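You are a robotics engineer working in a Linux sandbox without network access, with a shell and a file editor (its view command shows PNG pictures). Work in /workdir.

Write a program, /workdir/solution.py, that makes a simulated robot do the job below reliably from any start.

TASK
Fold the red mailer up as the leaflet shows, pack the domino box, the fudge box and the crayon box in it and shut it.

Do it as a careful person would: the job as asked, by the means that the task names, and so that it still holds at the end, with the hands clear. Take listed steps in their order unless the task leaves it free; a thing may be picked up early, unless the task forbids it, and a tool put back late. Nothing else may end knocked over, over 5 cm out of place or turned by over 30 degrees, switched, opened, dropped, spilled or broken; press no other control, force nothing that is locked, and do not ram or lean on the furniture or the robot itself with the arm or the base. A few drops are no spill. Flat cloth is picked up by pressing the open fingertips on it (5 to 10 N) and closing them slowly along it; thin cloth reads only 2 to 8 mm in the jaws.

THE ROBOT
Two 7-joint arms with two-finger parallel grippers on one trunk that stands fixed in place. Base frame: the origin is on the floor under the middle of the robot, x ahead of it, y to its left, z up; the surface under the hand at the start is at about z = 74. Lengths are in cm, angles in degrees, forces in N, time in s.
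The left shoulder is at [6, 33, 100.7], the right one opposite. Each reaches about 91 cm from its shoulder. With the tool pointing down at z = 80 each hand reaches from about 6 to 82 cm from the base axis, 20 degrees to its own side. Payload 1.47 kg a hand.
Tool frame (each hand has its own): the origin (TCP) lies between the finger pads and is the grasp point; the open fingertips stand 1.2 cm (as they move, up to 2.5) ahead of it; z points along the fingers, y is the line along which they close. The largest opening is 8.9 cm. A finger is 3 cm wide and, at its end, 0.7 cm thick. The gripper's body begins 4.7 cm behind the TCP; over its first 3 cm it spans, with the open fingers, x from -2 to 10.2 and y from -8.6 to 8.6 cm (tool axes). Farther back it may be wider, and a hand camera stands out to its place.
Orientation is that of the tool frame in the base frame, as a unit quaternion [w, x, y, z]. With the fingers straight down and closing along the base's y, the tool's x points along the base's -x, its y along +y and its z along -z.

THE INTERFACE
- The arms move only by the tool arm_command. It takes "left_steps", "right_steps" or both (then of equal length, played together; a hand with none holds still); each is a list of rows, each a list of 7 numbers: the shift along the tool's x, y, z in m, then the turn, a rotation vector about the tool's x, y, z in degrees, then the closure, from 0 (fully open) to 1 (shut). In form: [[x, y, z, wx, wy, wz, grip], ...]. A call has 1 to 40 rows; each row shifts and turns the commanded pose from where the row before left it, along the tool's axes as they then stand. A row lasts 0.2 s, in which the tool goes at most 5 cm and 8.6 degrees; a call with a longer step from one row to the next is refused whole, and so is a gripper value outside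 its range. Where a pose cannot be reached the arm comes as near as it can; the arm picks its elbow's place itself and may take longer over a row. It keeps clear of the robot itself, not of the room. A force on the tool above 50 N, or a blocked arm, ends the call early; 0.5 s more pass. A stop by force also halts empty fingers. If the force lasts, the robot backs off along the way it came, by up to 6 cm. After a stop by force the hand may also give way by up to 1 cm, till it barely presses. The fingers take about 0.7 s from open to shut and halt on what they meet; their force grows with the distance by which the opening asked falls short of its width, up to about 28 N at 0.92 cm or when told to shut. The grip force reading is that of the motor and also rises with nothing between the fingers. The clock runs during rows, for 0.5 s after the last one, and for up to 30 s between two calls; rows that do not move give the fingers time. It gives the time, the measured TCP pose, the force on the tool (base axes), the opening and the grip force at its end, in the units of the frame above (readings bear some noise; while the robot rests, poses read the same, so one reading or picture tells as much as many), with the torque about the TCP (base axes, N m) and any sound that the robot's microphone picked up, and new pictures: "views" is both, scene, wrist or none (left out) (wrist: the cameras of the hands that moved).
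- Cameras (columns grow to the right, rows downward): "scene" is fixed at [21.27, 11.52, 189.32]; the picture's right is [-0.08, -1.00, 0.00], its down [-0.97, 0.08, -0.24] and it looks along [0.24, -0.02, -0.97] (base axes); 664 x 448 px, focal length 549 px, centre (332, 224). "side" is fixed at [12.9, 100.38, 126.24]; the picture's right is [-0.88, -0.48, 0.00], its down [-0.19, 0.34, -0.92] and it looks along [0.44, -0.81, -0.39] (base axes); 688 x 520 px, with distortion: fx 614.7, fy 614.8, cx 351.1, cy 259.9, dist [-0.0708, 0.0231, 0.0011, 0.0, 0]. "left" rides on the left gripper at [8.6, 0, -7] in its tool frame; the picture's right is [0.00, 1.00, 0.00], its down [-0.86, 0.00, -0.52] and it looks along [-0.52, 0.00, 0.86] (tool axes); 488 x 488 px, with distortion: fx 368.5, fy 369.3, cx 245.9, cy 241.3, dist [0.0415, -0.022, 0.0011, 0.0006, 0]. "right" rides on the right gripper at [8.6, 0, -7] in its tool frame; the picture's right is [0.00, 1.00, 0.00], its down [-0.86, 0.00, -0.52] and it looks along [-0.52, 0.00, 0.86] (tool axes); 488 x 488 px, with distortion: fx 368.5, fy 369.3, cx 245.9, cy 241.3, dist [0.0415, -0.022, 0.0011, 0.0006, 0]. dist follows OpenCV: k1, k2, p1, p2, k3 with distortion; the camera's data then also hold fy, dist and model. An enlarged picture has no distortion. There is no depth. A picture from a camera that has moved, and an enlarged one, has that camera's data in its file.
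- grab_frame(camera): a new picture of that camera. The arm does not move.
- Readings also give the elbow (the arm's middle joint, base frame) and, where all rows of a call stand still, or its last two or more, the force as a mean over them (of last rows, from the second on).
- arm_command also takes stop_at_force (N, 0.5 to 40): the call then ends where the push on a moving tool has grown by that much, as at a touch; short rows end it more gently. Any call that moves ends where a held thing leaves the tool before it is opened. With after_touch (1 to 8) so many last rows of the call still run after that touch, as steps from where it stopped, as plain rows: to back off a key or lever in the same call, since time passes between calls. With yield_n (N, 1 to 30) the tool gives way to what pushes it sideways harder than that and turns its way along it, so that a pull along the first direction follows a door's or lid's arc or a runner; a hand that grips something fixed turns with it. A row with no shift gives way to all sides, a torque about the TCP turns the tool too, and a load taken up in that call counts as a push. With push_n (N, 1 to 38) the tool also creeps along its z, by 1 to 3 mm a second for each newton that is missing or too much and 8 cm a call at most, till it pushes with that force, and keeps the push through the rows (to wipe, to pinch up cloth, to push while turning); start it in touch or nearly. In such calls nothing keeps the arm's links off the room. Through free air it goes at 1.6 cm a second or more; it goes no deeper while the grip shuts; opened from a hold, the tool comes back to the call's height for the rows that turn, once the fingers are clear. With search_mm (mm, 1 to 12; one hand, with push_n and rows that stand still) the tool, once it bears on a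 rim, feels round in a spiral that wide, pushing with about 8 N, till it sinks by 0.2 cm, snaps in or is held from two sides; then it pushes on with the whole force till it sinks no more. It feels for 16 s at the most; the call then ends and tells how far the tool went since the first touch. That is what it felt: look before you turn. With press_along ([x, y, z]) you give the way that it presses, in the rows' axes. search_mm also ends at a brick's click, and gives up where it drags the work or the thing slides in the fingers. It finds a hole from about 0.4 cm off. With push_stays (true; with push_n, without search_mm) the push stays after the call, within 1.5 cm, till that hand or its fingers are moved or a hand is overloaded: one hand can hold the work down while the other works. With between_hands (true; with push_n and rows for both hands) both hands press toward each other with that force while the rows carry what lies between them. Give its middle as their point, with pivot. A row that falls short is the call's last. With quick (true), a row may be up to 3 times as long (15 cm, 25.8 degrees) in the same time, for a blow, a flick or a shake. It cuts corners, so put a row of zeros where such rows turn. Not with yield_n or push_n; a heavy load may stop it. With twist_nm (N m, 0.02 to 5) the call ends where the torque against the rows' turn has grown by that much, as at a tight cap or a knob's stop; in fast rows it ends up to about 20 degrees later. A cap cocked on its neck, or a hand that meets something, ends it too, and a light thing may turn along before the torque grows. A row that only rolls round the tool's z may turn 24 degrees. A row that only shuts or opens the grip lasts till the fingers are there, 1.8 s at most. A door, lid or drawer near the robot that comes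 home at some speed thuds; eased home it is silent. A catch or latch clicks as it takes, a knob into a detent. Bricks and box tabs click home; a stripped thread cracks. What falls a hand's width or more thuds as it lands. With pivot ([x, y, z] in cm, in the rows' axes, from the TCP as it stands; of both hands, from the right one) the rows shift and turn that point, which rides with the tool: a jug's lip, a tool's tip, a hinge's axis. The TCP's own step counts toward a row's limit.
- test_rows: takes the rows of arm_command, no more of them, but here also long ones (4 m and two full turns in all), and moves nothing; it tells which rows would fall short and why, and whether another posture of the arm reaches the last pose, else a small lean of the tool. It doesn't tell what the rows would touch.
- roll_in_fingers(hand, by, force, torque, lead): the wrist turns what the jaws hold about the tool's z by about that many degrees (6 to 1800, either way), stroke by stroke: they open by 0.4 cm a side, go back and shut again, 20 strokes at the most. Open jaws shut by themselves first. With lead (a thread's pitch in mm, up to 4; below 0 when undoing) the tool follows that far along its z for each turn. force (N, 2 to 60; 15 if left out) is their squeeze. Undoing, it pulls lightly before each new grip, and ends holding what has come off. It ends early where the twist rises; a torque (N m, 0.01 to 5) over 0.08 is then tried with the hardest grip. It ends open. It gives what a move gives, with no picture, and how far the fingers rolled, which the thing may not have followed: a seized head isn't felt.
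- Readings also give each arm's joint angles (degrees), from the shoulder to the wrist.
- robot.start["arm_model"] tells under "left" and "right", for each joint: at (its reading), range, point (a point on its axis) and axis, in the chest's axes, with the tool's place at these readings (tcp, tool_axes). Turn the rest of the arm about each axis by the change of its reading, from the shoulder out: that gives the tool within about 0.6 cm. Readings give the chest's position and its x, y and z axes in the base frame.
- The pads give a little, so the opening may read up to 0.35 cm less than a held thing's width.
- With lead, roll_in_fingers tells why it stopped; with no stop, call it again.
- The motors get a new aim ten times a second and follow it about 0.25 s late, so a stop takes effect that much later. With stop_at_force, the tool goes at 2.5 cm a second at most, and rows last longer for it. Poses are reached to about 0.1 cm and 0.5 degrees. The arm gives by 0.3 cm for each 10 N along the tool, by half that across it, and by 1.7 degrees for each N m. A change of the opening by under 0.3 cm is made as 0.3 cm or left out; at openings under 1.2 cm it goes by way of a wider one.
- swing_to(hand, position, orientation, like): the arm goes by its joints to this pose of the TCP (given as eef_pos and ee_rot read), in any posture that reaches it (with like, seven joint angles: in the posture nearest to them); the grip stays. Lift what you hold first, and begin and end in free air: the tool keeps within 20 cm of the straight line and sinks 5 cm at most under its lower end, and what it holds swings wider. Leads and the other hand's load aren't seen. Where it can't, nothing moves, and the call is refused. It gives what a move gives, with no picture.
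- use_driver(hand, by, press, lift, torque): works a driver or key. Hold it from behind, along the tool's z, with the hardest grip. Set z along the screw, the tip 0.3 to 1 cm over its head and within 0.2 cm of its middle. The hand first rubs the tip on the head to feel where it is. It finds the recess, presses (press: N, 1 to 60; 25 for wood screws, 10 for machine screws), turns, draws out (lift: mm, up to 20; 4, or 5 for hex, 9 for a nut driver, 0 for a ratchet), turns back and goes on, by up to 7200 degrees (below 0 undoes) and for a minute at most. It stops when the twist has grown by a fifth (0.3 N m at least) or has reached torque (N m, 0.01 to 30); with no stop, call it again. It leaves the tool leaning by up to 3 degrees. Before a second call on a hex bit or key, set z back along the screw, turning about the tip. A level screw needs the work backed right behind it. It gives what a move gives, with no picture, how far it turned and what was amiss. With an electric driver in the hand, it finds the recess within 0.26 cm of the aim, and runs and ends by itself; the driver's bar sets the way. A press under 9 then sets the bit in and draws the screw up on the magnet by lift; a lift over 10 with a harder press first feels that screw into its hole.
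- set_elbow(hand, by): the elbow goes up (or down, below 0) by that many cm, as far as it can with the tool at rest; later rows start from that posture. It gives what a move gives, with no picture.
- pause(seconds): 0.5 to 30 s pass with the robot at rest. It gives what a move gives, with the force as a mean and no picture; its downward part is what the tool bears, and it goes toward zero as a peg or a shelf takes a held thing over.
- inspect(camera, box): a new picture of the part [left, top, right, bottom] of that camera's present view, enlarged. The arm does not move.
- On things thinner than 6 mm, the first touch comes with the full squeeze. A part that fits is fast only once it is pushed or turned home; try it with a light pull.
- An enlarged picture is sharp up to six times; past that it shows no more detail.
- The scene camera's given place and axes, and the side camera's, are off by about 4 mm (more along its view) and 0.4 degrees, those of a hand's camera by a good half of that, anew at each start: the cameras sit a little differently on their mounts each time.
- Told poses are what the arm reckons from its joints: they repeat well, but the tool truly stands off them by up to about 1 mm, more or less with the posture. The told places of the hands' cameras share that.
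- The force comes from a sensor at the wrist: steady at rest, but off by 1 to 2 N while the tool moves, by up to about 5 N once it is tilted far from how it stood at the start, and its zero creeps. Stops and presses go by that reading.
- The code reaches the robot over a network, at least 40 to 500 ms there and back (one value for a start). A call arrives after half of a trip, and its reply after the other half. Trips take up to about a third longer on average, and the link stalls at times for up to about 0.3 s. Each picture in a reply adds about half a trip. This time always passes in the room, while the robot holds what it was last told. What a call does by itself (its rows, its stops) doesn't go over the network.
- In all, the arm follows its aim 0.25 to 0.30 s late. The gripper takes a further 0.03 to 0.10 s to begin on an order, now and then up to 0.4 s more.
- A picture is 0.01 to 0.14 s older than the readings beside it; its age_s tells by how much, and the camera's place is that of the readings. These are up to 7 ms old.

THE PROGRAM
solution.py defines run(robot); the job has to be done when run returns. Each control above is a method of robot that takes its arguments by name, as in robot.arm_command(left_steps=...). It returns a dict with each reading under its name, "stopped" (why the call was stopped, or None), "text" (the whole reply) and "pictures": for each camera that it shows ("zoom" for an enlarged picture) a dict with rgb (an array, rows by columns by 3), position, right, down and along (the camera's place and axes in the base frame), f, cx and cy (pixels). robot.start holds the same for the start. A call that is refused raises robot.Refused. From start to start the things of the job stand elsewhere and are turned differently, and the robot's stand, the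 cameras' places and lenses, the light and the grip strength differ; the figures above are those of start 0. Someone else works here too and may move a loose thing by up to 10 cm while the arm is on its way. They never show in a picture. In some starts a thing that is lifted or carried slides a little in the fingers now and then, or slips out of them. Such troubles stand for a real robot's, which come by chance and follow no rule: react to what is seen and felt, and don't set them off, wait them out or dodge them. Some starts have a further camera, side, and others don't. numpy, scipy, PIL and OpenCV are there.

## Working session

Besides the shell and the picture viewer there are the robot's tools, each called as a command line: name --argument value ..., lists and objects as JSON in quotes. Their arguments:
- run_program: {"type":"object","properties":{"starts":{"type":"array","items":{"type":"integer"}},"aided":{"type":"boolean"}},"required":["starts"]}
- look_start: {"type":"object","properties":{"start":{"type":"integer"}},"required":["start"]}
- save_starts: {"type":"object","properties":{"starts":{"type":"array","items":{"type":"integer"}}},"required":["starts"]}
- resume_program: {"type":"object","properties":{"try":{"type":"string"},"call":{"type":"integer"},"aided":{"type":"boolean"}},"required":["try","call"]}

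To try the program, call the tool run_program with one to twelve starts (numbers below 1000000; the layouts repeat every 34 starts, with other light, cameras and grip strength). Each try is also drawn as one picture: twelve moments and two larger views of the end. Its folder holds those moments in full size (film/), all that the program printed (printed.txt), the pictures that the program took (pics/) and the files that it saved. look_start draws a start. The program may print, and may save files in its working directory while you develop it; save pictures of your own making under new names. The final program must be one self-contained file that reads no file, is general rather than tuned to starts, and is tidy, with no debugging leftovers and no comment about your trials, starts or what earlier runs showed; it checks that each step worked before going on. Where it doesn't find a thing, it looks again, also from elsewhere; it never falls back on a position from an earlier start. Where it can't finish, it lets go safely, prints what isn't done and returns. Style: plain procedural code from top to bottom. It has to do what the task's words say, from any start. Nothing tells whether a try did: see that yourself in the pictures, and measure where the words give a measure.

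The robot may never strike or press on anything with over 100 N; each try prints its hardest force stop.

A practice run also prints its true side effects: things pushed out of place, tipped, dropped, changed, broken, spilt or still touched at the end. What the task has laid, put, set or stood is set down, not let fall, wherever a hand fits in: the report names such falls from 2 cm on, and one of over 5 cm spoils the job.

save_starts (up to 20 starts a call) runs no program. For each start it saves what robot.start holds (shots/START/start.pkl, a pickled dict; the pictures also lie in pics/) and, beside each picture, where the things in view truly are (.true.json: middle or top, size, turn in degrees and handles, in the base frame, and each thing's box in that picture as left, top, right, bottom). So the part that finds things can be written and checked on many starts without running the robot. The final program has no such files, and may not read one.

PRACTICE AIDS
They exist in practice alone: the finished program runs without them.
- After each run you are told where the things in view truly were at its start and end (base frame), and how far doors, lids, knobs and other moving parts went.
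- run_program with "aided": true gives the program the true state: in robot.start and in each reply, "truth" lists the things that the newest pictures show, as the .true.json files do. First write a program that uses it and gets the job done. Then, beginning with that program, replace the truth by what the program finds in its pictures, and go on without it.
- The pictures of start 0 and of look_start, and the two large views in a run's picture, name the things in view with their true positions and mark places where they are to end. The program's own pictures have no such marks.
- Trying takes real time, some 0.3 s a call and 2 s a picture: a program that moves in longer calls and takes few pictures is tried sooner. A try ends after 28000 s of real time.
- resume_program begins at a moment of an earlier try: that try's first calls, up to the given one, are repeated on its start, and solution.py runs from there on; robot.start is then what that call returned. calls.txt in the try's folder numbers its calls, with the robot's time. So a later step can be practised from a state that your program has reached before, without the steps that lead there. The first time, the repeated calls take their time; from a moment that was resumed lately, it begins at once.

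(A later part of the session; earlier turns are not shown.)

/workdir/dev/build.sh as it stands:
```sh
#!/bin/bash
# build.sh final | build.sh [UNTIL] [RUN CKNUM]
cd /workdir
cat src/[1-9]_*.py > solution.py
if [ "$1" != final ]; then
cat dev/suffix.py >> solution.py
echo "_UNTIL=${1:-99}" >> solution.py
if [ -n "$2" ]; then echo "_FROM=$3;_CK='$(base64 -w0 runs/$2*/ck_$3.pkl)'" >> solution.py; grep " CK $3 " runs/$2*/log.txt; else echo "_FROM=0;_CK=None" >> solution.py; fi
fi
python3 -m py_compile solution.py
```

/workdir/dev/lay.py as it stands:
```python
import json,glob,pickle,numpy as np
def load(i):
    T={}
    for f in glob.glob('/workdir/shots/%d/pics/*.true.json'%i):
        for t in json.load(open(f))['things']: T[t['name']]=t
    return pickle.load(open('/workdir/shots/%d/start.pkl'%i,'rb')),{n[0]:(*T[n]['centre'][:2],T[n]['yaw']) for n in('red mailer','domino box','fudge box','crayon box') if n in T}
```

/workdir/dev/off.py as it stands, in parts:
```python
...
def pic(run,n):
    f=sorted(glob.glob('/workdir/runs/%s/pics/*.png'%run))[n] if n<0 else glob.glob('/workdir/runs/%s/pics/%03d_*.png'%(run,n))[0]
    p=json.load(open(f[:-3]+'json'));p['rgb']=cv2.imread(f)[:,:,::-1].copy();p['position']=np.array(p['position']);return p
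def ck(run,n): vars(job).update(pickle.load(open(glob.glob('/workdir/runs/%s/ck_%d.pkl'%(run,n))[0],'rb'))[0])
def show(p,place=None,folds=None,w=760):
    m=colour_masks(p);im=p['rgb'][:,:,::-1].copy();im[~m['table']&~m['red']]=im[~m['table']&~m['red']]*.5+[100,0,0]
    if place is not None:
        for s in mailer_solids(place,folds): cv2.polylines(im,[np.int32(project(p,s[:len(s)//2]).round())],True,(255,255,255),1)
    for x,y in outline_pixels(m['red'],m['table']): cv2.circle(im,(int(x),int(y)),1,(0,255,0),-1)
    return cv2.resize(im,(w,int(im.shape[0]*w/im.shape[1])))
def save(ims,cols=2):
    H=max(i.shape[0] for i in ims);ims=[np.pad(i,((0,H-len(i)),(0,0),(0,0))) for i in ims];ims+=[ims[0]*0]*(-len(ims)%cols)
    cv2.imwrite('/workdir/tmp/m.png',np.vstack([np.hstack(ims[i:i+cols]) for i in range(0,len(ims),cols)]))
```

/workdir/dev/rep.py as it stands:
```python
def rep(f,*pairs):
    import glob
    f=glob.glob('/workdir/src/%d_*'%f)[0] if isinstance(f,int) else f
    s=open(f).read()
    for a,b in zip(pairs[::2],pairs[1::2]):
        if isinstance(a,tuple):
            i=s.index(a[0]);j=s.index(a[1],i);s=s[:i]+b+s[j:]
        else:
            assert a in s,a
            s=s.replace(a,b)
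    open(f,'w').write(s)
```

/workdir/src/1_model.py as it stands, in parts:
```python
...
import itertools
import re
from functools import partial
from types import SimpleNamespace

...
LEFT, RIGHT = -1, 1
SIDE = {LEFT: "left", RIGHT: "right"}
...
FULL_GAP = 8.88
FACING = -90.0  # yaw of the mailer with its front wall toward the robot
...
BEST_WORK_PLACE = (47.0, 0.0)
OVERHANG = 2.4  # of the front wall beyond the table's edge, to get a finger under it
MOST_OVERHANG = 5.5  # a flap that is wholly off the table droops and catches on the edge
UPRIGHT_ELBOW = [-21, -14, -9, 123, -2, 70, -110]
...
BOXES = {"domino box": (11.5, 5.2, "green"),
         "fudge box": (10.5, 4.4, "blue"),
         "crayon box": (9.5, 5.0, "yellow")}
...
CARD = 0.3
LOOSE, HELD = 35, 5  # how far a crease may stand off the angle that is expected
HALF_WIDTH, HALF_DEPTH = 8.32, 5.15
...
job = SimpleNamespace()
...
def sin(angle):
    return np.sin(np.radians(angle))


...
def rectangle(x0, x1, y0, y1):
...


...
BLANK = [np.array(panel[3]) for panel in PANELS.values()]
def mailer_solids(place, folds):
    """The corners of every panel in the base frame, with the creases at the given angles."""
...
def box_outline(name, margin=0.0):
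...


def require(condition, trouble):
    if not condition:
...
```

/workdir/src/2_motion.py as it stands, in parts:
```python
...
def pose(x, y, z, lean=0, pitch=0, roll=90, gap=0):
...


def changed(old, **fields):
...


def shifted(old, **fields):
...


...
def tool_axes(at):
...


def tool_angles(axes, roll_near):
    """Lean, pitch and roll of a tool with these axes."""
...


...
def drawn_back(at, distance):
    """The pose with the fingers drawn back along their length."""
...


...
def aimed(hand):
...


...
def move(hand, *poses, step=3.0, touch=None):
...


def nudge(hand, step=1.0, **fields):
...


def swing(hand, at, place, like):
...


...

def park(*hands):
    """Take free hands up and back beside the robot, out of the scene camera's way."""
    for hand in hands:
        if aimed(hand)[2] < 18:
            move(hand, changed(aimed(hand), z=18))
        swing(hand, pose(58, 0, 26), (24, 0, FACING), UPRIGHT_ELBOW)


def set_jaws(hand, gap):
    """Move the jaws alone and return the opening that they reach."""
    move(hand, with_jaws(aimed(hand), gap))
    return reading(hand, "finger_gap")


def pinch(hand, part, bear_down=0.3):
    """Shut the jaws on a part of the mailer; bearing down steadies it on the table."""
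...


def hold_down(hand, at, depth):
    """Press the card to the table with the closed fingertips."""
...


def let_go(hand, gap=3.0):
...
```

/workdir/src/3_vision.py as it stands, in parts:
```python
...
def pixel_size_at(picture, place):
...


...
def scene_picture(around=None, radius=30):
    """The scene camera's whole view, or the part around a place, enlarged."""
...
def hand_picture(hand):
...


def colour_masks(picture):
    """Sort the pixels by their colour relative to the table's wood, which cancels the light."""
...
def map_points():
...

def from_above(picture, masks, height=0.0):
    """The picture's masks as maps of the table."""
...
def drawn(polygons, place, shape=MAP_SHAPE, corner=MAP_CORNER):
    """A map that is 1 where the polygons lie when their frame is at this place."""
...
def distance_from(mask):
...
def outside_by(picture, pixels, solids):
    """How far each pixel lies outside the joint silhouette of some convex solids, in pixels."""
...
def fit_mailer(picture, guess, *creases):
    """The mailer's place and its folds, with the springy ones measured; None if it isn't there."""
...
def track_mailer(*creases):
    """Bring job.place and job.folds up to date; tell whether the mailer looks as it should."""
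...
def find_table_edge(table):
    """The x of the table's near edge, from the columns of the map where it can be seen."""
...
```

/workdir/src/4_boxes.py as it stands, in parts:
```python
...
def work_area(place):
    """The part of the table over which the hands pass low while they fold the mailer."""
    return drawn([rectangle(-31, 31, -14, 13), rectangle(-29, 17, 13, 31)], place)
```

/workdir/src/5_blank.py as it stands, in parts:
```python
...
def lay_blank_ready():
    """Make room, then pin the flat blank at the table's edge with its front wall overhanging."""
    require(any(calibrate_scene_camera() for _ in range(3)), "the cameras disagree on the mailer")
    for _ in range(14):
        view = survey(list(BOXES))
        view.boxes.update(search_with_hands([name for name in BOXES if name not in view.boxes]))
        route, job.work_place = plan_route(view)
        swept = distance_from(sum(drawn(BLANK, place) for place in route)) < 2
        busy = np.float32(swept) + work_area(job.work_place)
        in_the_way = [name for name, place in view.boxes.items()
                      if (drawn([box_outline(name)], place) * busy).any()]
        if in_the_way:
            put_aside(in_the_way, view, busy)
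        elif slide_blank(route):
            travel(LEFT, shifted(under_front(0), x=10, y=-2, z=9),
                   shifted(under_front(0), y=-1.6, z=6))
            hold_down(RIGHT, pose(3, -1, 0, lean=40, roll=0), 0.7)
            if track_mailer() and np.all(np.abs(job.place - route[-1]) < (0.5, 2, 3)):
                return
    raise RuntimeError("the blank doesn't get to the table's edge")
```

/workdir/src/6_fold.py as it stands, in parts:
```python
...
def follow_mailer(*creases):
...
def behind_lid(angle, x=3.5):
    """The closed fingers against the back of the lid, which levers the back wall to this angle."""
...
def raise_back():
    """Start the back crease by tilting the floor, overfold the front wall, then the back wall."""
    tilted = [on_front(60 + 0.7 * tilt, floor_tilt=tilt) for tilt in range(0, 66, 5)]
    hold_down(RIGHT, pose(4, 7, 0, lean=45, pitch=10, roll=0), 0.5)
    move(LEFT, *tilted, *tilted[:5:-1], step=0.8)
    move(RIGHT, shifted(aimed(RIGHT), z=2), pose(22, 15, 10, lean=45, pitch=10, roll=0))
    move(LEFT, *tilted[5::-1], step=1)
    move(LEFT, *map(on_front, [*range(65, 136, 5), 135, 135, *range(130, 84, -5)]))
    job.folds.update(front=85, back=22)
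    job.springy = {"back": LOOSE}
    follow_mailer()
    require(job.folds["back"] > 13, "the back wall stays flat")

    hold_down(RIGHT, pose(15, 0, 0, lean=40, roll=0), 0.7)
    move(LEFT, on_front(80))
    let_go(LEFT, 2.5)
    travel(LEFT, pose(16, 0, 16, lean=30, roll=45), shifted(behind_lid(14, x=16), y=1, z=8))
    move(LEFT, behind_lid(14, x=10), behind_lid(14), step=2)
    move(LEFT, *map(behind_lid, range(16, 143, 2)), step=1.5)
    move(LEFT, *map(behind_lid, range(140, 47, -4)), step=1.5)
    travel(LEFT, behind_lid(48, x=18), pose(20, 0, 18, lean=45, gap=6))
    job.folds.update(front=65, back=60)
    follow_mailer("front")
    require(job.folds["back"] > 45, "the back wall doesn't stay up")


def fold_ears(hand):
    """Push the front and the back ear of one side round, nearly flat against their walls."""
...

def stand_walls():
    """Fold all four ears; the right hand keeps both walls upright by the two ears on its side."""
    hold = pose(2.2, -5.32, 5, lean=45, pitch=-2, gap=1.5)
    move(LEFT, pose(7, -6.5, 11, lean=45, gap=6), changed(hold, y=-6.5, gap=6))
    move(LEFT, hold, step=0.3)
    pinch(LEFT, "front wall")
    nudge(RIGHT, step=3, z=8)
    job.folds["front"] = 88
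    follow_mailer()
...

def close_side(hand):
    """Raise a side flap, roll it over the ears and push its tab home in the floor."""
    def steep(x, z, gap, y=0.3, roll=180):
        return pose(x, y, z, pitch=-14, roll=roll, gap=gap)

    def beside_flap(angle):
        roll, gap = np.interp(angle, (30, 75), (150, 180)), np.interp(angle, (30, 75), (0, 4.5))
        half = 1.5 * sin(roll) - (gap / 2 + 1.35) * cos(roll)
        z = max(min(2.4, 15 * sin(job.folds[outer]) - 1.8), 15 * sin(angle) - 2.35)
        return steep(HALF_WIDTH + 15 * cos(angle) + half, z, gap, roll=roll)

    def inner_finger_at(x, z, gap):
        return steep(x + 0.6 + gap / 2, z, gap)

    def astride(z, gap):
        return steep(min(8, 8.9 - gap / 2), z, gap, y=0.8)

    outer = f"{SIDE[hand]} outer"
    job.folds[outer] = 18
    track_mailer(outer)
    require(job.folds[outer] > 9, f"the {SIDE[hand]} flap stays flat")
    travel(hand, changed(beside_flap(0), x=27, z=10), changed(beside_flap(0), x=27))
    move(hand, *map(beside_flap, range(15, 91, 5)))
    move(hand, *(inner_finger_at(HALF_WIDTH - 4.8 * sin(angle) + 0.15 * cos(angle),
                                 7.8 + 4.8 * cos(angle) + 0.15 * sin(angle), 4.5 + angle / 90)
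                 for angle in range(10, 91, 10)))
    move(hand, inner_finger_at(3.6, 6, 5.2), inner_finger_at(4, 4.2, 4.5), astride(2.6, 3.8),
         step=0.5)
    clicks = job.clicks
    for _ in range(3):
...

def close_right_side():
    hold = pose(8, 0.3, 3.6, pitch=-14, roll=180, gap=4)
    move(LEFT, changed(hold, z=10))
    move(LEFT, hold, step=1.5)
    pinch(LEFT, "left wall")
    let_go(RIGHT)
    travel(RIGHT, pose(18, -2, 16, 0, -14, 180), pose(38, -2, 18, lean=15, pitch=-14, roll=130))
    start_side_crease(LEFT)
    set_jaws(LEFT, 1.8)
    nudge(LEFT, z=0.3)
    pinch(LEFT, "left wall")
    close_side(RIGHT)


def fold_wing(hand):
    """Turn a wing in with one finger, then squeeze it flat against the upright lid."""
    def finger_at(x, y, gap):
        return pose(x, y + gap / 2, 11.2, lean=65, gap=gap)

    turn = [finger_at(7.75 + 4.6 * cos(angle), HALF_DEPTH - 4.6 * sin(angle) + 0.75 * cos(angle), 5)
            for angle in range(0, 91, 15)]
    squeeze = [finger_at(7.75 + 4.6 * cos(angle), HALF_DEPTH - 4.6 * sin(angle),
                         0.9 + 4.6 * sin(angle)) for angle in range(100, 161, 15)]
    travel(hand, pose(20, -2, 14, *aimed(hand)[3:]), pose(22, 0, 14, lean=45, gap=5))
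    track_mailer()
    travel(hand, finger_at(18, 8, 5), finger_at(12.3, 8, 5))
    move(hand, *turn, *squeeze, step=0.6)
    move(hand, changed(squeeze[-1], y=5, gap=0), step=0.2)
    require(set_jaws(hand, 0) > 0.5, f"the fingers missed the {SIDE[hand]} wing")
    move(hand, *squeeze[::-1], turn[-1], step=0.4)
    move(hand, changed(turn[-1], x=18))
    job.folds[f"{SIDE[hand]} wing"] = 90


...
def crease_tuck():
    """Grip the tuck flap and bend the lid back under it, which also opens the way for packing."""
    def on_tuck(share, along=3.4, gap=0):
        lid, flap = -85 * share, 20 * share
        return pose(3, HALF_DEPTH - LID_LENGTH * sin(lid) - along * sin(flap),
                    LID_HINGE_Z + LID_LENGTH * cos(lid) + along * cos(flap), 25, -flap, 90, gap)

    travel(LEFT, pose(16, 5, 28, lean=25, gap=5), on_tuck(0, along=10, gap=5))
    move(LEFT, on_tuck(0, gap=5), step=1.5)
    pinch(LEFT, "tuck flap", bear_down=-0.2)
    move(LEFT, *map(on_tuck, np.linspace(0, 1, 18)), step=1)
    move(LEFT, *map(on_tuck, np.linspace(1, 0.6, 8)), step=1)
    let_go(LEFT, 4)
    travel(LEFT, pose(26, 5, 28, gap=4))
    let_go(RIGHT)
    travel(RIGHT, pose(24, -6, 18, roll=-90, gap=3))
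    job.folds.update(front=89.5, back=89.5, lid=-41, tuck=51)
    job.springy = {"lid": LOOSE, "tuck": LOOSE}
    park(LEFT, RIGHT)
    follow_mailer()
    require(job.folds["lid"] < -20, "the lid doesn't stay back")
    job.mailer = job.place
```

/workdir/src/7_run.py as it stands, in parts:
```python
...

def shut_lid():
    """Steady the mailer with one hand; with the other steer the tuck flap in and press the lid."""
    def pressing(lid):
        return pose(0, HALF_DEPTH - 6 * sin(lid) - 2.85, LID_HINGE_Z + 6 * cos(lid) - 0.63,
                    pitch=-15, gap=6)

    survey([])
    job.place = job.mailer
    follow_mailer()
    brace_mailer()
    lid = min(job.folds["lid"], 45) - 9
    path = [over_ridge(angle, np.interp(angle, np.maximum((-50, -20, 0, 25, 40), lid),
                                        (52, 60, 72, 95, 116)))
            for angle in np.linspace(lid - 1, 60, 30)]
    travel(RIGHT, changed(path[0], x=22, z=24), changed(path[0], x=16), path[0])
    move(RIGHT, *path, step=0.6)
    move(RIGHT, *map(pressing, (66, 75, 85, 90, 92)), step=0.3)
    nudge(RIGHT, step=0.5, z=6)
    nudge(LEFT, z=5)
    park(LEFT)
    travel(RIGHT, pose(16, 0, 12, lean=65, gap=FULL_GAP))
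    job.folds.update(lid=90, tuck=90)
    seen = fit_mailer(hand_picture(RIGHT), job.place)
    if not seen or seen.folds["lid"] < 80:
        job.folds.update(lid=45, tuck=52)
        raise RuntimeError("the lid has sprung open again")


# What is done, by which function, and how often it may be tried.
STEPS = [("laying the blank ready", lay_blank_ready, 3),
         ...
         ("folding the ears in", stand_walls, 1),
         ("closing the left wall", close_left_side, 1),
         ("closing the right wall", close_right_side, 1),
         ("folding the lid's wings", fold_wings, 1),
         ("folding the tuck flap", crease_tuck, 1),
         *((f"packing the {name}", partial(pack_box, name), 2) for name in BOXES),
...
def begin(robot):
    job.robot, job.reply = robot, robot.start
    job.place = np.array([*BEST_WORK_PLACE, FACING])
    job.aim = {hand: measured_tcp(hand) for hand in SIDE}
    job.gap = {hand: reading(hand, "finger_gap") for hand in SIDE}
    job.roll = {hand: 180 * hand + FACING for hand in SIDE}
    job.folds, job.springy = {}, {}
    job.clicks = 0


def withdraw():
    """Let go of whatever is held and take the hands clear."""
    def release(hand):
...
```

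```bash
cd /workdir; cat dev/ptest.py | head -30; python3 - <<'E'
import pickle,glob,re
for d in sorted(glob.glob('runs/05[589]_start*')):
    try: j,n,A=pickle.load(open(d+'/ck_11.pkl','rb'))
    except Exception: continue
    L=open(d+'/log.txt').read().split('===== shut_lid')[1].split('\n')
    fits=[l for l in L if ' fit ' in l]
    last=[l for l in fits if l.split()[0]==fits[-1].split()[0]][0]
    pr=[l for l in L if 'shut_lid' in l and '-3.7' in l or 'shut_lid' in l and '-3.6' in l or 'shut_lid' in l and '-3.8' in l][:1]
    print(d[5:],'L',A.get('L'),'T',A.get('T'),'fit',round(j['folds']['lid']),round(j['folds']['tuck']),re.sub(' +',' ',last.split('fit')[1])[:48],re.sub(' +',' ',pr[0].split('|')[1])[:40] if pr else '')
E
```

```text
import sys,time,pickle;sys.path.insert(0,'dev')
from lay import load
for f in('1_model','2_motion','3_vision','4_boxes','5_blank'): exec(open('src/%s.py'%f).read())
np.set_printoptions(precision=0,suppress=True,linewidth=200)
ims=[]
EDGE={13:44.8,17:25}
for i in range(34):
    d,T=load(i);p=d['pictures']['scene'];job.folds={}
    t=from_above(p,colour_masks(p))['table']
    edge=EDGE.get(i) or find_table_edge(t)
    P=map_points();solid=cv2.morphologyEx(t,cv2.MORPH_OPEN,np.ones((8,8),np.uint8))>.5
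    solid&=(P[...,0]>edge)&(P[...,0]<edge+66)
    y0=P[...,1][solid].min()
    unknown=np.uint8((t<.5)&(P[...,0]>edge+43)&(P[...,1]>-5)&(distance_from(drawn(BLANK,T['r'])+sum(drawn([box_outline(n)],T[n[0]]) for n in BOXES))>2))
    unknown=cv2.morphologyEx(unknown,cv2.MORPH_OPEN,np.ones((7,7),np.uint8))|(P[...,0]<edge)|(P[...,0]>edge+70)|(P[...,1]<y0)|(P[...,1]>y0+120)
    view=SimpleNamespace(mailer=np.array(T['r']),boxes={n:np.array(T[n[0]]) for n in BOXES},edge=edge,room=distance_from(unknown),clearance=distance_from(unknown*(P[...,0]>edge+30)))
    job.mailer=view.mailer;route,work=plan_route(view)
    swept = distance_from(sum(drawn(BLANK, place) for place in route)) < 2
    busy = np.float32(swept) + work_area(work)
    out=['%d e%.0f r%.0f'%(i,edge,y0),work[:2],to_base(np.array([0,5.]),route[9])]
    im=np.dstack([(1-unknown)*.5+.15*(busy>0)]*3);im[drawn(BLANK,route[0])>0]=(0,0,.8);im[drawn(BLANK,work)>0]*=(1,.7,1.3)
    try:
        s,f=plan_stroke(route);out.append('L%d,%d'%(f[0][3],f[1][3]))
        if len(s)<len(route): s,f=plan_stroke(route[len(s)-1:]);out.append('L%d,%d'%(f[0][3],f[1][3]))
    except RuntimeError as e: out.append(e)
    for n,c in zip(BOXES,((0,1,0),(1,0,0),(0,1,1))):
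        g=plan_grasp(n,view.boxes);im[drawn([box_outline(n)],view.boxes[n])>0]=np.array(c)*.5
        if g is None: out.append(n+' UNREACHABLE');continue
        way=(drawn([box_outline(n)],view.boxes[n])*busy).any()
        if way or not g.upright:
055_start1 L -40.3 T 51.0 fit -42 49  [ 49.2 0.2 -90.6 123.1 90. ] len55 sh0.90 err[- r[ 0. -3.7 6.7] g6.1 F[-1 0 2] M[0. 0.1]
055_start26 L -40.9 T 50.8 fit -39 90  [ 47.4 -0.8 -89.3 121.4 90. ] len63 sh1.00 err[ r[ 0.1 -3.7 6.7] g6.1 F[1 0 2] M[-0. -0.
055_start5 L -41.2 T 51.4 fit -45 54  [ 47.9 -0.3 -90.8 123.8 90. ] len62 sh1.00 err[ r[ 0. -3.7 6.6] g5.9 F[0 1 2] L91 T89
058_start13 L -41.3 T 51.5 fit -43 54  [ 52.8 0.4 -89.3 90. 90. ] len62 sh0.98 err[-0. r[-0. -3.7 6.7] g6.0 F[-1 -1 2] L91 T89
058_start17 L -41.0 T 51.7 fit -42 51  [ 49.1 -0.3 -89.4 90. 90. ] len48 sh0.77 err[-0 r[ 0.1 -3.6 6.6] g5.9 F[1 0 2] M[0.1 0.2
058_start22 L -40.9 T 51.4 fit -43 53  [ 47.5 -0.4 -89.3 90. 90. ] len61 sh0.98 err[0. r[-0.1 -3.7 6.7] g5.9 F[ 0 -1 2] M[0.1 0
058_start33 L -40.9 T 51.1 fit -42 52  [ 48.5 -1. -89.1 90. 90. ] len64 sh1.00 err[0.2 r[ 0. -3.7 6.7] g5.9 F[ 0 -1 3] M[0. 0.5
058_start4 L -41.2 T 51.3 fit -42 51  [ 45.7 -1.1 -91.2 90. 90. ] len58 sh0.93 err[-0 r[ 0. -3.7 6.8] g6.1 F[ 0 -1 2] L89 T90 
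059_start10 L -41.4 T 51.8 fit -42 50  [ 48.9 0.5 -88.1 90. 90. ] len62 sh0.98 err[0.0 r[ 0.1 -3.7 6.7] g6.2 F[-2 0 2] L91 T89
059_start11 L -41.2 T 51.8 fit -43 52  [ 48.4 -0.6 -89. 90. 90. ] len62 sh0.98 err[0.1 r[-0. -3.8 6.7] g5.9 F[0 1 1] L91 T89
059_start12 L -40.9 T 51.6 fit -41 49  [ 48.9 -0.2 -88.3 90. 90. ] len39 sh0.63 err[0. r[ 0. -3.7 6.7] g6.1 F[-1 0 2] M[0.1 0.3
059_start2 L -41.5 T 51.8 fit -108 107  [ 47.6 -0.5 -92.4 90. 90. ] len63 sh0.99 err[0. r[-0. -3.6 6.7] g6.2 F[-1 -1 2] L91 T89
059_start3 L -40.9 T 51.2 fit -44 53  [ 49.4 0. -87.8 90. 90. ] len62 sh0.98 err[-0.1 r[ 0. -3.7 6.7] g6.1 F[ 0 -1 2] M[-0.1 0
059_start7 L -40.9 T 51.0 fit -33 35  [ 51.8 -1.6 -72.2 90. 90. ] len46 sh0.70 err[0. r[-0. -3.7 6.6] g5.9 F[-1 0 -1] M[1.5 3.
059_start9 L -40.8 T 51.0 fit -42 50  [ 48.4 0.3 -89.2 90. 90. ] len59 sh0.92 err[-0. r[ 0. -3.6 6.7] g5.8 F[0 0 2] M[0.1 0.1]
```

```bash
cd /workdir; python3 - <<'E'
exec(open('dev/off.py').read())
ims=[]
for r,pl in (('059_start7',(51.8,-1.6,-72.2)),('059_start12',(48.9,-.2,-88.3)),('058_start17',(49.1,-.3,-89.4))):
    ck(r,12);p=pic(r,-1);ims.append(show(p,np.array(pl),job.folds,400))
save(ims,3)
E
```

```text
(no output)
```

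View /workdir/tmp/m.png

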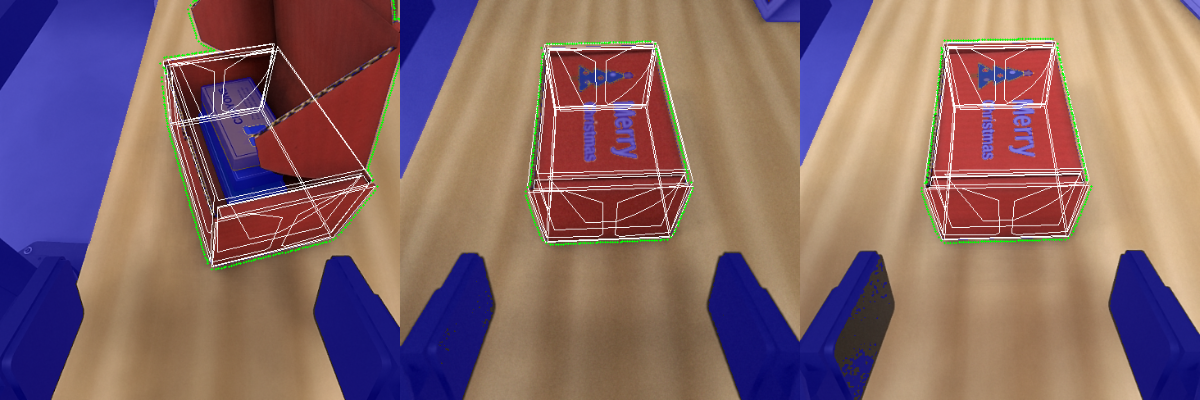

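```bash
cd /workdir; python3 - <<'E'
import sys;sys.path.insert(0,'dev')
from lay import load
exec(open('dev/off.py').read())
EDGE={13:44.8,17:25}
out=[]
for i in range(34):
    d,T=load(i);p=d['pictures']['scene'];job.folds={}
    m=colour_masks(p);M=from_above(p,{'t':m['table'],'v':np.ones_like(m['table'])});t=M['t']
    edge=EDGE.get(i) or find_table_edge(t)
    P=map_points()
    u=np.uint8((t<.5)&(M['v']>.9)&(P[...,0]>edge+43)&(P[...,0]<edge+62)&(abs(P[...,1])<50)&(distance_from(drawn(BLANK,T['r'])+sum(drawn([box_outline(n)],T[n[0]]) for n in BOXES))>2))
    u=cv2.morphologyEx(u,cv2.MORPH_OPEN,np.ones((7,30),np.uint8))
    n,l,s,c=cv2.connectedComponentsWithStats(u)
    if n<2: out.append('%d e%.0f none'%(i,edge));continue
    k=1+s[1:,4].argmax();Q=P[l==k]
    xs=[P[l[:,j]==k,j,0].min() for j in range(350) if (l[:,j]==k).any()]
    out.append('%d e%.0f x%.0f y%.0f..%.0f'%(i,edge,np.median(xs),Q[:,1].min(),Q[:,1].max()))
print(' | '.join(out))
E
```

```text
0 e24 x70 y20..50 | 1 e24 x67 y17..50 | 2 e38 x82 y20..50 | 3 e39 x86 y33..50 | 4 e29 x72 y13..50 | 5 e34 x78 y24..50 | 6 e30 x76 y24..50 | 7 e39 x85 y0..48 | 8 e29 x72 y20..50 | 9 e35 x78 y10..50 | 10 e39 x82 y16..50 | 11 e39 x86 y19..50 | 12 e30 x74 y24..50 | 13 e45 x90 y12..50 | 14 e35 x83 y26..50 | 15 e25 x73 y20..50 | 16 e29 x75 y26..50 | 17 e25 x74 y16..50 | 18 e26 x69 y30..50 | 19 e30 x73 y26..50 | 20 e30 x78 y24..50 | 21 e34 x79 y26..50 | 22 e30 x73 y26..50 | 23 e30 x77 y32..50 | 24 e30 x73 y29..50 | 25 e40 x84 y18..50 | 26 e34 x78 y20..50 | 27 e35 x80 y22..50 | 28 e30 x73 y30..50 | 29 e29 x75 y20..50 | 30 e35 x81 y18..50 | 31 e26 x71 y8..50 | 32 e34 x80 y28..50 | 33 e31 x79 y14..50
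```

```bash
cd /workdir; mkdir -p bak; cp -r src bak/src059; python3 - <<'E'
import sys,re; sys.path.insert(0,'dev')
from rep import rep
def swap(s):
    m={'LEFT':'RIGHT','RIGHT':'LEFT','left':'right','right':'left'}
    return re.sub(r'(?<![A-Za-z])(LEFT|RIGHT|left|right)(?![A-Za-z])',lambda x:m[x[1]],s)
s=open('src/6_fold.py').read();open('src/6_fold.py','w').write(swap(s))
s=open('src/5_blank.py').read();open('src/5_blank.py','w').write(swap(s))
rep(4,'rectangle(-29, 17, 13, 31)','rectangle(-17, 24, 13, 31)')
rep(1,'OVERHANG = 2.4  #','OVERHANG = 3.0  #')
rep(5,'< (0.5, 2, 3))','< (1, 2, 3.5))')
rep(6,('def stand_walls():','def close_side(hand):'),'''def grip_front_wall():
    hold = pose(2.2, -5.32, 5, lean=45, pitch=-2, gap=1.5)
    move(RIGHT, pose(7, -6.5, 11, lean=45, gap=6), changed(hold, y=-6.5, gap=6))
    move(RIGHT, hold, step=0.3)
    pinch(RIGHT, "front wall")
    job.folds["front"] = 88


def grip_ears():
    """The left hand takes the front wall over with its palm and grips both ears on its side."""
    follow_mailer("back")
    astride = pose(8, 0.6, 3.2, pitch=-32, roll=180, gap=3)
    travel(LEFT, pose(14, -3, 14, lean=20, pitch=-15), pose(11, -3, 14, 0, -25, 180, 3),
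           drawn_back(astride, 7))
    move(LEFT, astride, step=1)
    require(move(LEFT, changed(astride, z=1.3), step=0.15, touch=5),
            "the palm doesn't come to rest on the front wall")
    nudge(LEFT, z=-0.3)
    let_go(RIGHT)
    travel(RIGHT, pose(20, 0, 18, lean=45), behind_lid(40, x=18), behind_lid(40))
    move(RIGHT, *map(behind_lid, range(44, 89, 2)))
    pinch(LEFT, "ears", bear_down=0.1)
    move(RIGHT, behind_lid(80), behind_lid(80, x=18))
    travel(RIGHT, pose(22, 0, 16, lean=45))
    job.folds["back"] = 88


def keep_walls_upright():
    """Take a new grip on the ears if the back wall has slipped out of it."""
    for _ in range(3):
        follow_mailer("back")
        if job.folds["back"] > 73:
            job.folds["back"], job.springy = 88, {"back": HELD}
            return
        travel(RIGHT, pose(20, -3, 18, lean=45, gap=6))
        grip_front_wall()
        let_go(LEFT)
        travel(LEFT, pose(22, -3, 14, lean=45))
        grip_ears()
    raise RuntimeError("the back wall doesn't stay upright")


def stand_walls():
    """Fold all four ears in and keep both walls upright."""
    grip_front_wall()
    nudge(LEFT, step=3, z=8)
    follow_mailer()
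    fold_ears(LEFT)
    grip_ears()
    keep_walls_upright()
    fold_ears(RIGHT)


def start_side_crease(hand):
    """Pin a side flap while the other hand tips the mailer over it, so that it stays raised."""
    holder = -hand
    rest = aimed(holder)
    crease = np.array([-HALF_WIDTH, 0, CARD / 2])
    arc = []
    for angle in range(0, 46, 5):
        turn = Rotation.from_euler("y", -angle, degrees=True).as_matrix()
        arc.append(pose(*(crease + turn @ (rest[:3] + (0, 0, 0.3) - crease)),
                        *tool_angles(turn @ tool_axes(rest), rest[5]), rest[6]))
    hold_down(hand, pose(13.5, -2.2, 0, lean=60), 0.3)
    move(holder, *arc, *arc[:4:-1], step=1.5)
    move(hand, shifted(aimed(hand), z=1.5), pose(28, -2.2, 8, lean=60))
    move(holder, *arc[4::-1], rest)
    travel(hand, pose(36, -2, 16, lean=15, pitch=-14, roll=130))
    job.folds[f"{SIDE[hand]} outer"] = 17


''',
'''        z = max(min(2.4, 15 * sin(job.folds[outer]) - 1.8), 15 * sin(angle) - 2.35)
''','''        z = max(2.2, 15 * sin(angle) - 2.35)
''',
('''    outer = f"{SIDE[hand]} outer"
''','    travel(hand, changed(beside_flap(0)'),'',
('def close_right_side():','def fold_wing(hand):'),'''def close_right_side():
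    start_side_crease(RIGHT)
    keep_walls_upright()
    close_side(RIGHT)


def close_left_side():
    hold = pose(8, 0.3, 3.6, pitch=-14, roll=180, gap=4)
    move(RIGHT, changed(hold, z=10))
    move(RIGHT, hold, step=1.5)
    pinch(RIGHT, "right wall")
    let_go(LEFT)
    travel(LEFT, pose(18, -2, 16, 0, -14, 180), pose(22, -2.2, 12, lean=60))
    start_side_crease(LEFT)
    track_mailer()
    close_side(LEFT)


''',
('''    job.springy = {"lid": LOOSE, "tuck": LOOSE}''','    job.mailer = job.place'),'''    job.springy = {}
    park(LEFT, RIGHT)
    follow_mailer()
    seen = fit_mailer(scene_picture(job.place, 25), job.place, "lid")
    require(seen and seen.folds["lid"] < -20, "the lid doesn't stay back")
''')
rep(7,'''         ("closing the left wall", close_left_side, 1),
         ("closing the right wall", close_right_side, 1),
''','''         ("closing the right wall", close_right_side, 1),
         ("closing the left wall", close_left_side, 1),
''',
'''    lid = min(job.folds["lid"], 45) - 9
''','''    lid = min(job.folds["lid"], 45) - 12
''',
('''    travel(RIGHT, pose(16, 0, 12, lean=65, gap=FULL_GAP))''','# What is done'),'''    if not looks_shut():
        job.folds.update(lid=45, tuck=55)
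        job.springy = {"lid": LOOSE}
        raise RuntimeError("the lid has sprung open again")


''',
'def shut_lid():','''def looks_shut():
    """Whether, seen from its side, no card stands out of the shut mailer's outline."""
    job.folds.update(lid=90, tuck=90)
    job.springy = {}
    travel(RIGHT, pose(16, 0, 12, lean=65, gap=FULL_GAP))
    picture = hand_picture(RIGHT)
    seen = fit_mailer(picture, job.place)
    if not seen:
        return False
    patches = cv2.connectedComponents(np.uint8(colour_masks(picture)["red"]))[1]
    card = np.argwhere(patches == np.bincount(patches[patches > 0]).argmax())[:, ::-1]
    beyond = outside_by(picture, card, mailer_solids(seen.place, seen.folds))
    return np.mean(beyond * pixel_size_at(picture, seen.place) > 1) < 0.01


def shut_lid():''')
rep(2,('def park(*hands):','def set_jaws'),'''def park(*hands):
    """Take free hands up and back beside the robot, out of the scene camera's way."""
    for hand in hands:
        for height in (18, 22, 26):
            if aimed(hand)[2] < height:
                move(hand, changed(aimed(hand), z=height))
            with suppress(job.robot.Refused):
                swing(hand, pose(58, 0, 26), (24, 0, FACING), UPRIGHT_ELBOW)
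                break
        else:
            raise RuntimeError(f"the {SIDE[hand]} arm finds no way back")


''')
rep(1,'import re\n','import re\nfrom contextlib import suppress\n')
E
grep -n "LEFT\|RIGHT" src/5_blank.py; grep -n "upleft\|UPLEFT" src/*; sed -n '/^def fold_wings/,$p' src/6_fold.py
python3 - <<'E'
exec(open('dev/off.py').read())
def travel(*a):pass
for d in sorted(glob.glob('runs/05[0589]_start*/ck_12.pkl')):
    r=d.split('/')[1];ck(r,12);p=pic(r,-1);hand_picture=lambda h:p
    print(r,p['rgb'].shape[1],looks_shut(),end=' | ')
E
dev/build.sh
```

```text
108:            travel(RIGHT, shifted(under_front(0), x=10, y=-2, z=9),
110:            hold_down(LEFT, pose(3, -1, 0, lean=40, roll=0), 0.7)
def fold_wings():
    fold_wing(LEFT)
    let_go(RIGHT)
    travel(RIGHT, changed(aimed(RIGHT), x=20, z=14))
    follow_mailer()
    hold = pose(2.9, -5.2, 4.1, roll=-90, gap=4)
    travel(LEFT, pose(16, -8, 16, gap=4), changed(hold, x=16, y=-8, z=16),
           changed(hold, y=-7, z=13), changed(hold, z=9.5))
    move(LEFT, hold, step=1.5)
    pinch(LEFT, "front wall")
    fold_wing(RIGHT)


def crease_tuck():
    """Grip the tuck flap and bend the lid back under it, which also opens the way for packing."""
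    def on_tuck(share, along=3.4, gap=0):
        lid, flap = -85 * share, 20 * share
        return pose(3, HALF_DEPTH - LID_LENGTH * sin(lid) - along * sin(flap),
                    LID_HINGE_Z + LID_LENGTH * cos(lid) + along * cos(flap), 25, -flap, 90, gap)

    travel(RIGHT, pose(16, 5, 28, lean=25, gap=5), on_tuck(0, along=10, gap=5))
    move(RIGHT, on_tuck(0, gap=5), step=1.5)
    pinch(RIGHT, "tuck flap", bear_down=-0.2)
    move(RIGHT, *map(on_tuck, np.linspace(0, 1, 18)), step=1)
    move(RIGHT, *map(on_tuck, np.linspace(1, 0.6, 8)), step=1)
    let_go(RIGHT, 4)
    travel(RIGHT, pose(26, 5, 28, gap=4))
    let_go(LEFT)
    travel(LEFT, pose(24, -6, 18, roll=-90, gap=3))
    job.folds.update(front=89.5, back=89.5, lid=-41, tuck=51)
    job.springy = {}
    park(LEFT, RIGHT)
    follow_mailer()
    seen = fit_mailer(scene_picture(job.place, 25), job.place, "lid")
    require(seen and seen.folds["lid"] < -20, "the lid doesn't stay back")
    job.mailer = job.place


050_start18 488 True | 050_start24 488 True | 055_start1 488 True | 055_start26 488 True | 055_start5 488 True | 058_start13 488 True | 058_start17 488 True | 058_start22 488 True | 058_start33 488 True | 058_start4 488 True | 059_start10 488 True | 059_start11 488 True | 059_start12 488 True | 059_start2 488 True | 059_start3 488 True | 059_start7 488 False | 059_start9 488 True | 
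```

```bash
cd /workdir; sed -i 's/pose(22, 15, 10, lean=45, pitch=10, roll=0)/pose(22, 10, 11, lean=45, pitch=10, roll=0)/' src/6_fold.py; dev/build.sh
```

```text
(no output)
```

run_program --starts '[6,14,15,7]' --aided true

```text
start 6: the program ran to its end; ended at 788 s after 344 calls; force stops 0; side effects: none; picture: runs/061_start6/film.png
truly, at the start (base frame, cm): red mailer middle [47.5, 8.1, 74.1], turned -173.0 degrees; domino box middle [37.3, -28.5, 74.8], turned 163.0 degrees; red mailer inside top [47.5, 7.7, 74.3], turned -173.0 degrees; fudge box middle [63.0, 40.0, 74.8], turned -162.0 degrees; crayon box middle [70.6, -17.3, 74.8], turned 61.0 degrees; red mailer front wall middle [46.4, 16.8, 74.1], turned to 0.0 degrees (shut 90.0, open 0.0); red mailer left front ear middle [56.6, 17.9, 74.1], turned to -0.0 degrees (shut 90.0, open 0.0); red mailer right front ear middle [36.2, 15.5, 74.1], turned to -0.0 degrees (shut 90.0, open 0.0); red mailer right lid wing middle [39.7, -10.3, 74.1], turned to 0.0 degrees (shut 90.0, open 0.0); red mailer right back ear middle [38.3, -1.7, 74.1], turned to 0.0 degrees (shut 90.0, open 0.0); red mailer left outer wall middle [59.4, 9.5, 74.1], turned to -0.0 degrees (shut 90.0, open 0.0); red mailer lid middle [49.5, -9.3, 74.1], turned to -0.0 degrees (shut 90.0, open 0.0); red mailer right outer wall middle [35.5, 6.7, 74.1], turned to -0.0 degrees (shut 90.0, open 0.0); red mailer tuck flap middle [50.5, -17.5, 74.1], turned to -0.0 degrees (shut 90.0, open 0.0); red mailer left wall top middle [63.3, 9.9, 74.1], turned to 0.0 degrees (shut 90.0, open 0.0); red mailer back wall middle [48.5, -0.7, 74.1], turned to -0.0 degrees (shut 90.0, open 0.0)
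truly, at the end (base frame, cm): red mailer middle [48.2, -0.7, 74.1], turned -89.0 degrees; domino box middle [48.1, -0.5, 75.1], turned -91.0 degrees; red mailer inside top [48.6, -0.7, 74.3], turned -89.0 degrees; fudge box middle [48.3, -0.8, 76.7], turned 91.0 degrees; crayon box middle [48.3, -0.5, 78.3], turned 91.0 degrees
truly, parts that move: red mailer front wall turns from 90 (shut) to 0 (open) degrees: 0 at the start, 0 to 90.4 on the way, 89.4 at the end; red mailer left front ear turns from 90 (shut) to 0 (open) degrees: -0 at the start, -0.4 to 172 on the way, 89.5 at the end; red mailer right front ear turns from 90 (shut) to 0 (open) degrees: -0 at the start, -0.4 to 172 on the way, 89.5 at the end; red mailer right lid wing turns from 90 (shut) to 0 (open) degrees: 0 at the start, 0 to 172 on the way, 92.6 at the end; red mailer right back ear turns from 90 (shut) to 0 (open) degrees: 0 at the start, -1 to 172 on the way, 89.5 at the end; red mailer left outer wall turns from 90 (shut) to 0 (open) degrees: -0 at the start, -0.1 to 90.3 on the way, 89.6 at the end; red mailer lid turns from 90 (shut) to 0 (open) degrees: -0 at the start, -79.5 to 91.1 on the way, 91.1 at the end; red mailer right outer wall turns from 90 (shut) to 0 (open) degrees: -0 at the start, -0 to 90.4 on the way, 89.6 at the end
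Trouble while laying the blank ready: a pose is out of the arm's reach.
The mailer is folded, packed and shut.

start 14: the program ran to its end; ended at 811 s after 385 calls; force stops 0; side effects: none; picture: runs/061_start14/film.png
truly, at the start (base frame, cm): red mailer middle [56.9, 15.1, 74.1], turned -86.0 degrees; domino box middle [53.3, -19.6, 74.8], turned -50.0 degrees; red mailer inside top [57.3, 15.1, 74.3], turned -86.0 degrees; fudge box middle [69.5, 33.0, 74.8], turned 17.0 degrees; crayon box middle [77.7, -13.9, 74.8], turned 155.0 degrees; red mailer left front ear middle [47.6, 24.7, 74.1], turned to -0.0 degrees (shut 90.0, open 0.0); red mailer left outer wall middle [56.1, 27.0, 74.1], turned to -0.0 degrees (shut 90.0, open 0.0); red mailer front wall middle [48.2, 14.5, 74.1], turned to 0.0 degrees (shut 90.0, open 0.0); red mailer left wall top middle [55.8, 31.0, 74.1], turned to 0.0 degrees (shut 90.0, open 0.0); red mailer left inner wall middle [55.5, 34.9, 74.1], turned to 0.0 degrees (shut 90.0, open 0.0); red mailer left back ear middle [64.8, 25.9, 74.1], turned to 0.0 degrees (shut 90.0, open 0.0); red mailer right front ear middle [49.0, 4.2, 74.1], turned to -0.0 degrees (shut 90.0, open 0.0); red mailer back wall middle [65.7, 15.7, 74.1], turned to -0.0 degrees (shut 90.0, open 0.0); red mailer right outer wall middle [57.7, 3.1, 74.1], turned to -0.0 degrees (shut 90.0, open 0.0); red mailer left lid wing middle [73.5, 26.1, 74.1], turned to 0.0 degrees (shut 90.0, open 0.0); red mailer right back ear middle [66.2, 5.4, 74.1], turned to 0.0 degrees (shut 90.0, open 0.0)
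truly, at the end (base frame, cm): red mailer middle [47.0, -0.5, 74.1], turned -94.0 degrees; domino box middle [46.7, -0.3, 75.1], turned 88.0 degrees; red mailer inside top [47.4, -0.5, 74.3], turned -94.0 degrees; fudge box middle [46.6, -0.6, 76.7], turned -95.0 degrees; crayon box middle [46.8, -0.3, 78.3], turned -94.0 degrees
truly, parts that move: red mailer left front ear turns from 90 (shut) to 0 (open) degrees: -0 at the start, -0.3 to 172 on the way, 89.5 at the end; red mailer left outer wall turns from 90 (shut) to 0 (open) degrees: -0 at the start, -0.6 to 90.3 on the way, 89.6 at the end; red mailer front wall turns from 90 (shut) to 0 (open) degrees: 0 at the start, 0 to 92.7 on the way, 89.6 at the end; red mailer left wall top turns from 90 (shut) to 0 (open) degrees: 0 at the start, 0 to 99 on the way, 86.3 at the end; red mailer left inner wall turns from 90 (shut) to 0 (open) degrees: 0 at the start, 0 to 109.9 on the way, 93.1 at the end; red mailer left back ear turns from 90 (shut) to 0 (open) degrees: 0 at the start, -1 to 163.3 on the way, 89.5 at the end; red mailer right front ear turns from 90 (shut) to 0 (open) degrees: -0 at the start, -0.4 to 172 on the way, 89.5 at the end; red mailer back wall turns from 90 (shut) to 0 (open) degrees: -0 at the start, -0 to 91 on the way, 90.2 at the end
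The mailer is folded, packed and shut.

start 15: the program ran to its end; ended at 737 s after 329 calls; force stops 0; side effects: none; picture: runs/061_start15/film.png
truly, at the start (base frame, cm): red mailer middle [52.6, 2.0, 74.1], turned -29.0 degrees; domino box middle [38.2, -16.3, 74.8], turned 74.0 degrees; red mailer inside top [52.8, 2.4, 74.3], turned -29.0 degrees; fudge box middle [41.4, 55.0, 74.8], turned 73.0 degrees; crayon box middle [60.8, -27.5, 74.8], turned -121.0 degrees; red mailer front wall middle [48.4, -5.6, 74.1], turned to 0.0 degrees (shut 90.0, open 0.0); red mailer right front ear middle [57.4, -10.5, 74.1], turned to -0.0 degrees (shut 90.0, open 0.0); red mailer left front ear middle [39.5, -0.5, 74.1], turned to -0.0 degrees (shut 90.0, open 0.0); red mailer left back ear middle [47.9, 14.6, 74.1], turned to 0.0 degrees (shut 90.0, open 0.0); red mailer right outer wall middle [63.1, -3.8, 74.1], turned to -0.0 degrees (shut 90.0, open 0.0); red mailer left outer wall middle [42.1, 7.9, 74.1], turned to -0.0 degrees (shut 90.0, open 0.0); red mailer left wall top middle [38.7, 9.8, 74.1], turned to 0.0 degrees (shut 90.0, open 0.0); red mailer left inner wall middle [35.3, 11.7, 74.1], turned to 0.0 degrees (shut 90.0, open 0.0); red mailer left lid wing middle [52.4, 22.0, 74.1], turned to 0.0 degrees (shut 90.0, open 0.0); red mailer right wall top middle [66.6, -5.7, 74.1], turned to 0.0 degrees (shut 90.0, open 0.0); red mailer back wall middle [56.9, 9.7, 74.1], turned to -0.0 degrees (shut 90.0, open 0.0)
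truly, at the end (base frame, cm): red mailer middle [47.8, -1.5, 74.1], turned -89.0 degrees; domino box middle [47.6, -1.4, 75.1], turned 91.0 degrees; red mailer inside top [48.2, -1.5, 74.3], turned -89.0 degrees; fudge box middle [47.6, -1.5, 76.7], turned 90.0 degrees; crayon box middle [47.6, -1.4, 78.3], turned -90.0 degrees
truly, parts that move: red mailer front wall turns from 90 (shut) to 0 (open) degrees: 0 at the start, -0.1 to 90.5 on the way, 89.4 at the end; red mailer right front ear turns from 90 (shut) to 0 (open) degrees: -0 at the start, -0.3 to 172 on the way, 89.5 at the end; red mailer left front ear turns from 90 (shut) to 0 (open) degrees: -0 at the start, -0.3 to 172 on the way, 89.5 at the end; red mailer left back ear turns from 90 (shut) to 0 (open) degrees: 0 at the start, -1 to 164.6 on the way, 89.5 at the end; red mailer right outer wall turns from 90 (shut) to 0 (open) degrees: -0 at the start, -0 to 90.3 on the way, 89.6 at the end; red mailer left outer wall turns from 90 (shut) to 0 (open) degrees: -0 at the start, -0.1 to 90.3 on the way, 89.6 at the end; red mailer left wall top turns from 90 (shut) to 0 (open) degrees: 0 at the start, 0 to 99.2 on the way, 92.1 at the end; red mailer left inner wall turns from 90 (shut) to 0 (open) degrees: 0 at the start, 0 to 109.6 on the way, 87.3 at the end
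The mailer is folded, packed and shut.

start 7: the program ran to its end; ended at 681 s after 302 calls; force stops 0; side effects: none; picture: runs/061_start7/film.png
truly, at the start (base frame, cm): red mailer middle [57.7, -11.8, 74.1], turned -112.0 degrees; domino box middle [55.4, -48.9, 74.8], turned 85.0 degrees; red mailer inside top [58.1, -11.9, 74.3], turned -112.0 degrees; fudge box middle [75.5, 19.8, 74.8], turned -169.0 degrees; crayon box middle [64.3, -38.2, 74.8], turned 85.0 degrees; red mailer left front ear middle [53.5, 1.0, 74.1], turned to -0.0 degrees (shut 90.0, open 0.0); red mailer front wall middle [49.6, -8.5, 74.1], turned to -0.0 degrees (shut 90.0, open 0.0); red mailer right inner wall middle [50.3, -30.2, 74.1], turned to 0.0 degrees (shut 90.0, open 0.0); red mailer left outer wall middle [62.1, -0.6, 74.1], turned to -0.0 degrees (shut 90.0, open 0.0); red mailer left wall top middle [63.6, 3.1, 74.1], turned to 0.0 degrees (shut 90.0, open 0.0); red mailer right wall top middle [51.8, -26.6, 74.1], turned to 0.0 degrees (shut 90.0, open 0.0); red mailer left inner wall middle [65.1, 6.7, 74.1], turned to 0.0 degrees (shut 90.0, open 0.0); red mailer right outer wall middle [53.2, -22.9, 74.1], turned to -0.0 degrees (shut 90.0, open 0.0); red mailer right front ear middle [45.8, -18.1, 74.1], turned to -0.0 degrees (shut 90.0, open 0.0); red mailer right back ear middle [61.9, -24.5, 74.1], turned to 0.0 degrees (shut 90.0, open 0.0); red mailer left back ear middle [69.5, -5.4, 74.1], turned to 0.0 degrees (shut 90.0, open 0.0)
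truly, at the end (base frame, cm): red mailer middle [47.8, -1.3, 74.1], turned -86.0 degrees; domino box middle [47.7, -1.1, 75.1], turned 94.0 degrees; red mailer inside top [48.2, -1.3, 74.3], turned -86.0 degrees; fudge box middle [47.8, -1.3, 76.7], turned 94.0 degrees; crayon box middle [47.8, -1.3, 78.3], turned 94.0 degrees
truly, parts that move: red mailer left front ear turns from 90 (shut) to 0 (open) degrees: -0 at the start, -0.6 to 172 on the way, 89.5 at the end; red mailer front wall turns from 90 (shut) to 0 (open) degrees: -0 at the start, -0 to 91 on the way, 89.4 at the end; red mailer right inner wall turns from 90 (shut) to 0 (open) degrees: 0 at the start, 0 to 110.1 on the way, 91.4 at the end; red mailer left outer wall turns from 90 (shut) to 0 (open) degrees: -0 at the start, -0.1 to 90.4 on the way, 89.6 at the end; red mailer left wall top turns from 90 (shut) to 0 (open) degrees: 0 at the start, 0 to 99.1 on the way, 91.2 at the end; red mailer right wall top turns from 90 (shut) to 0 (open) degrees: 0 at the start, 0 to 99.1 on the way, 88.1 at the end; red mailer left inner wall turns from 90 (shut) to 0 (open) degrees: 0 at the start, 0 to 110.2 on the way, 88.2 at the end; red mailer right outer wall turns from 90 (shut) to 0 (open) degrees: -0 at the start, -0 to 90.3 on the way, 89.6 at the end
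The mailer is folded, packed and shut.
```

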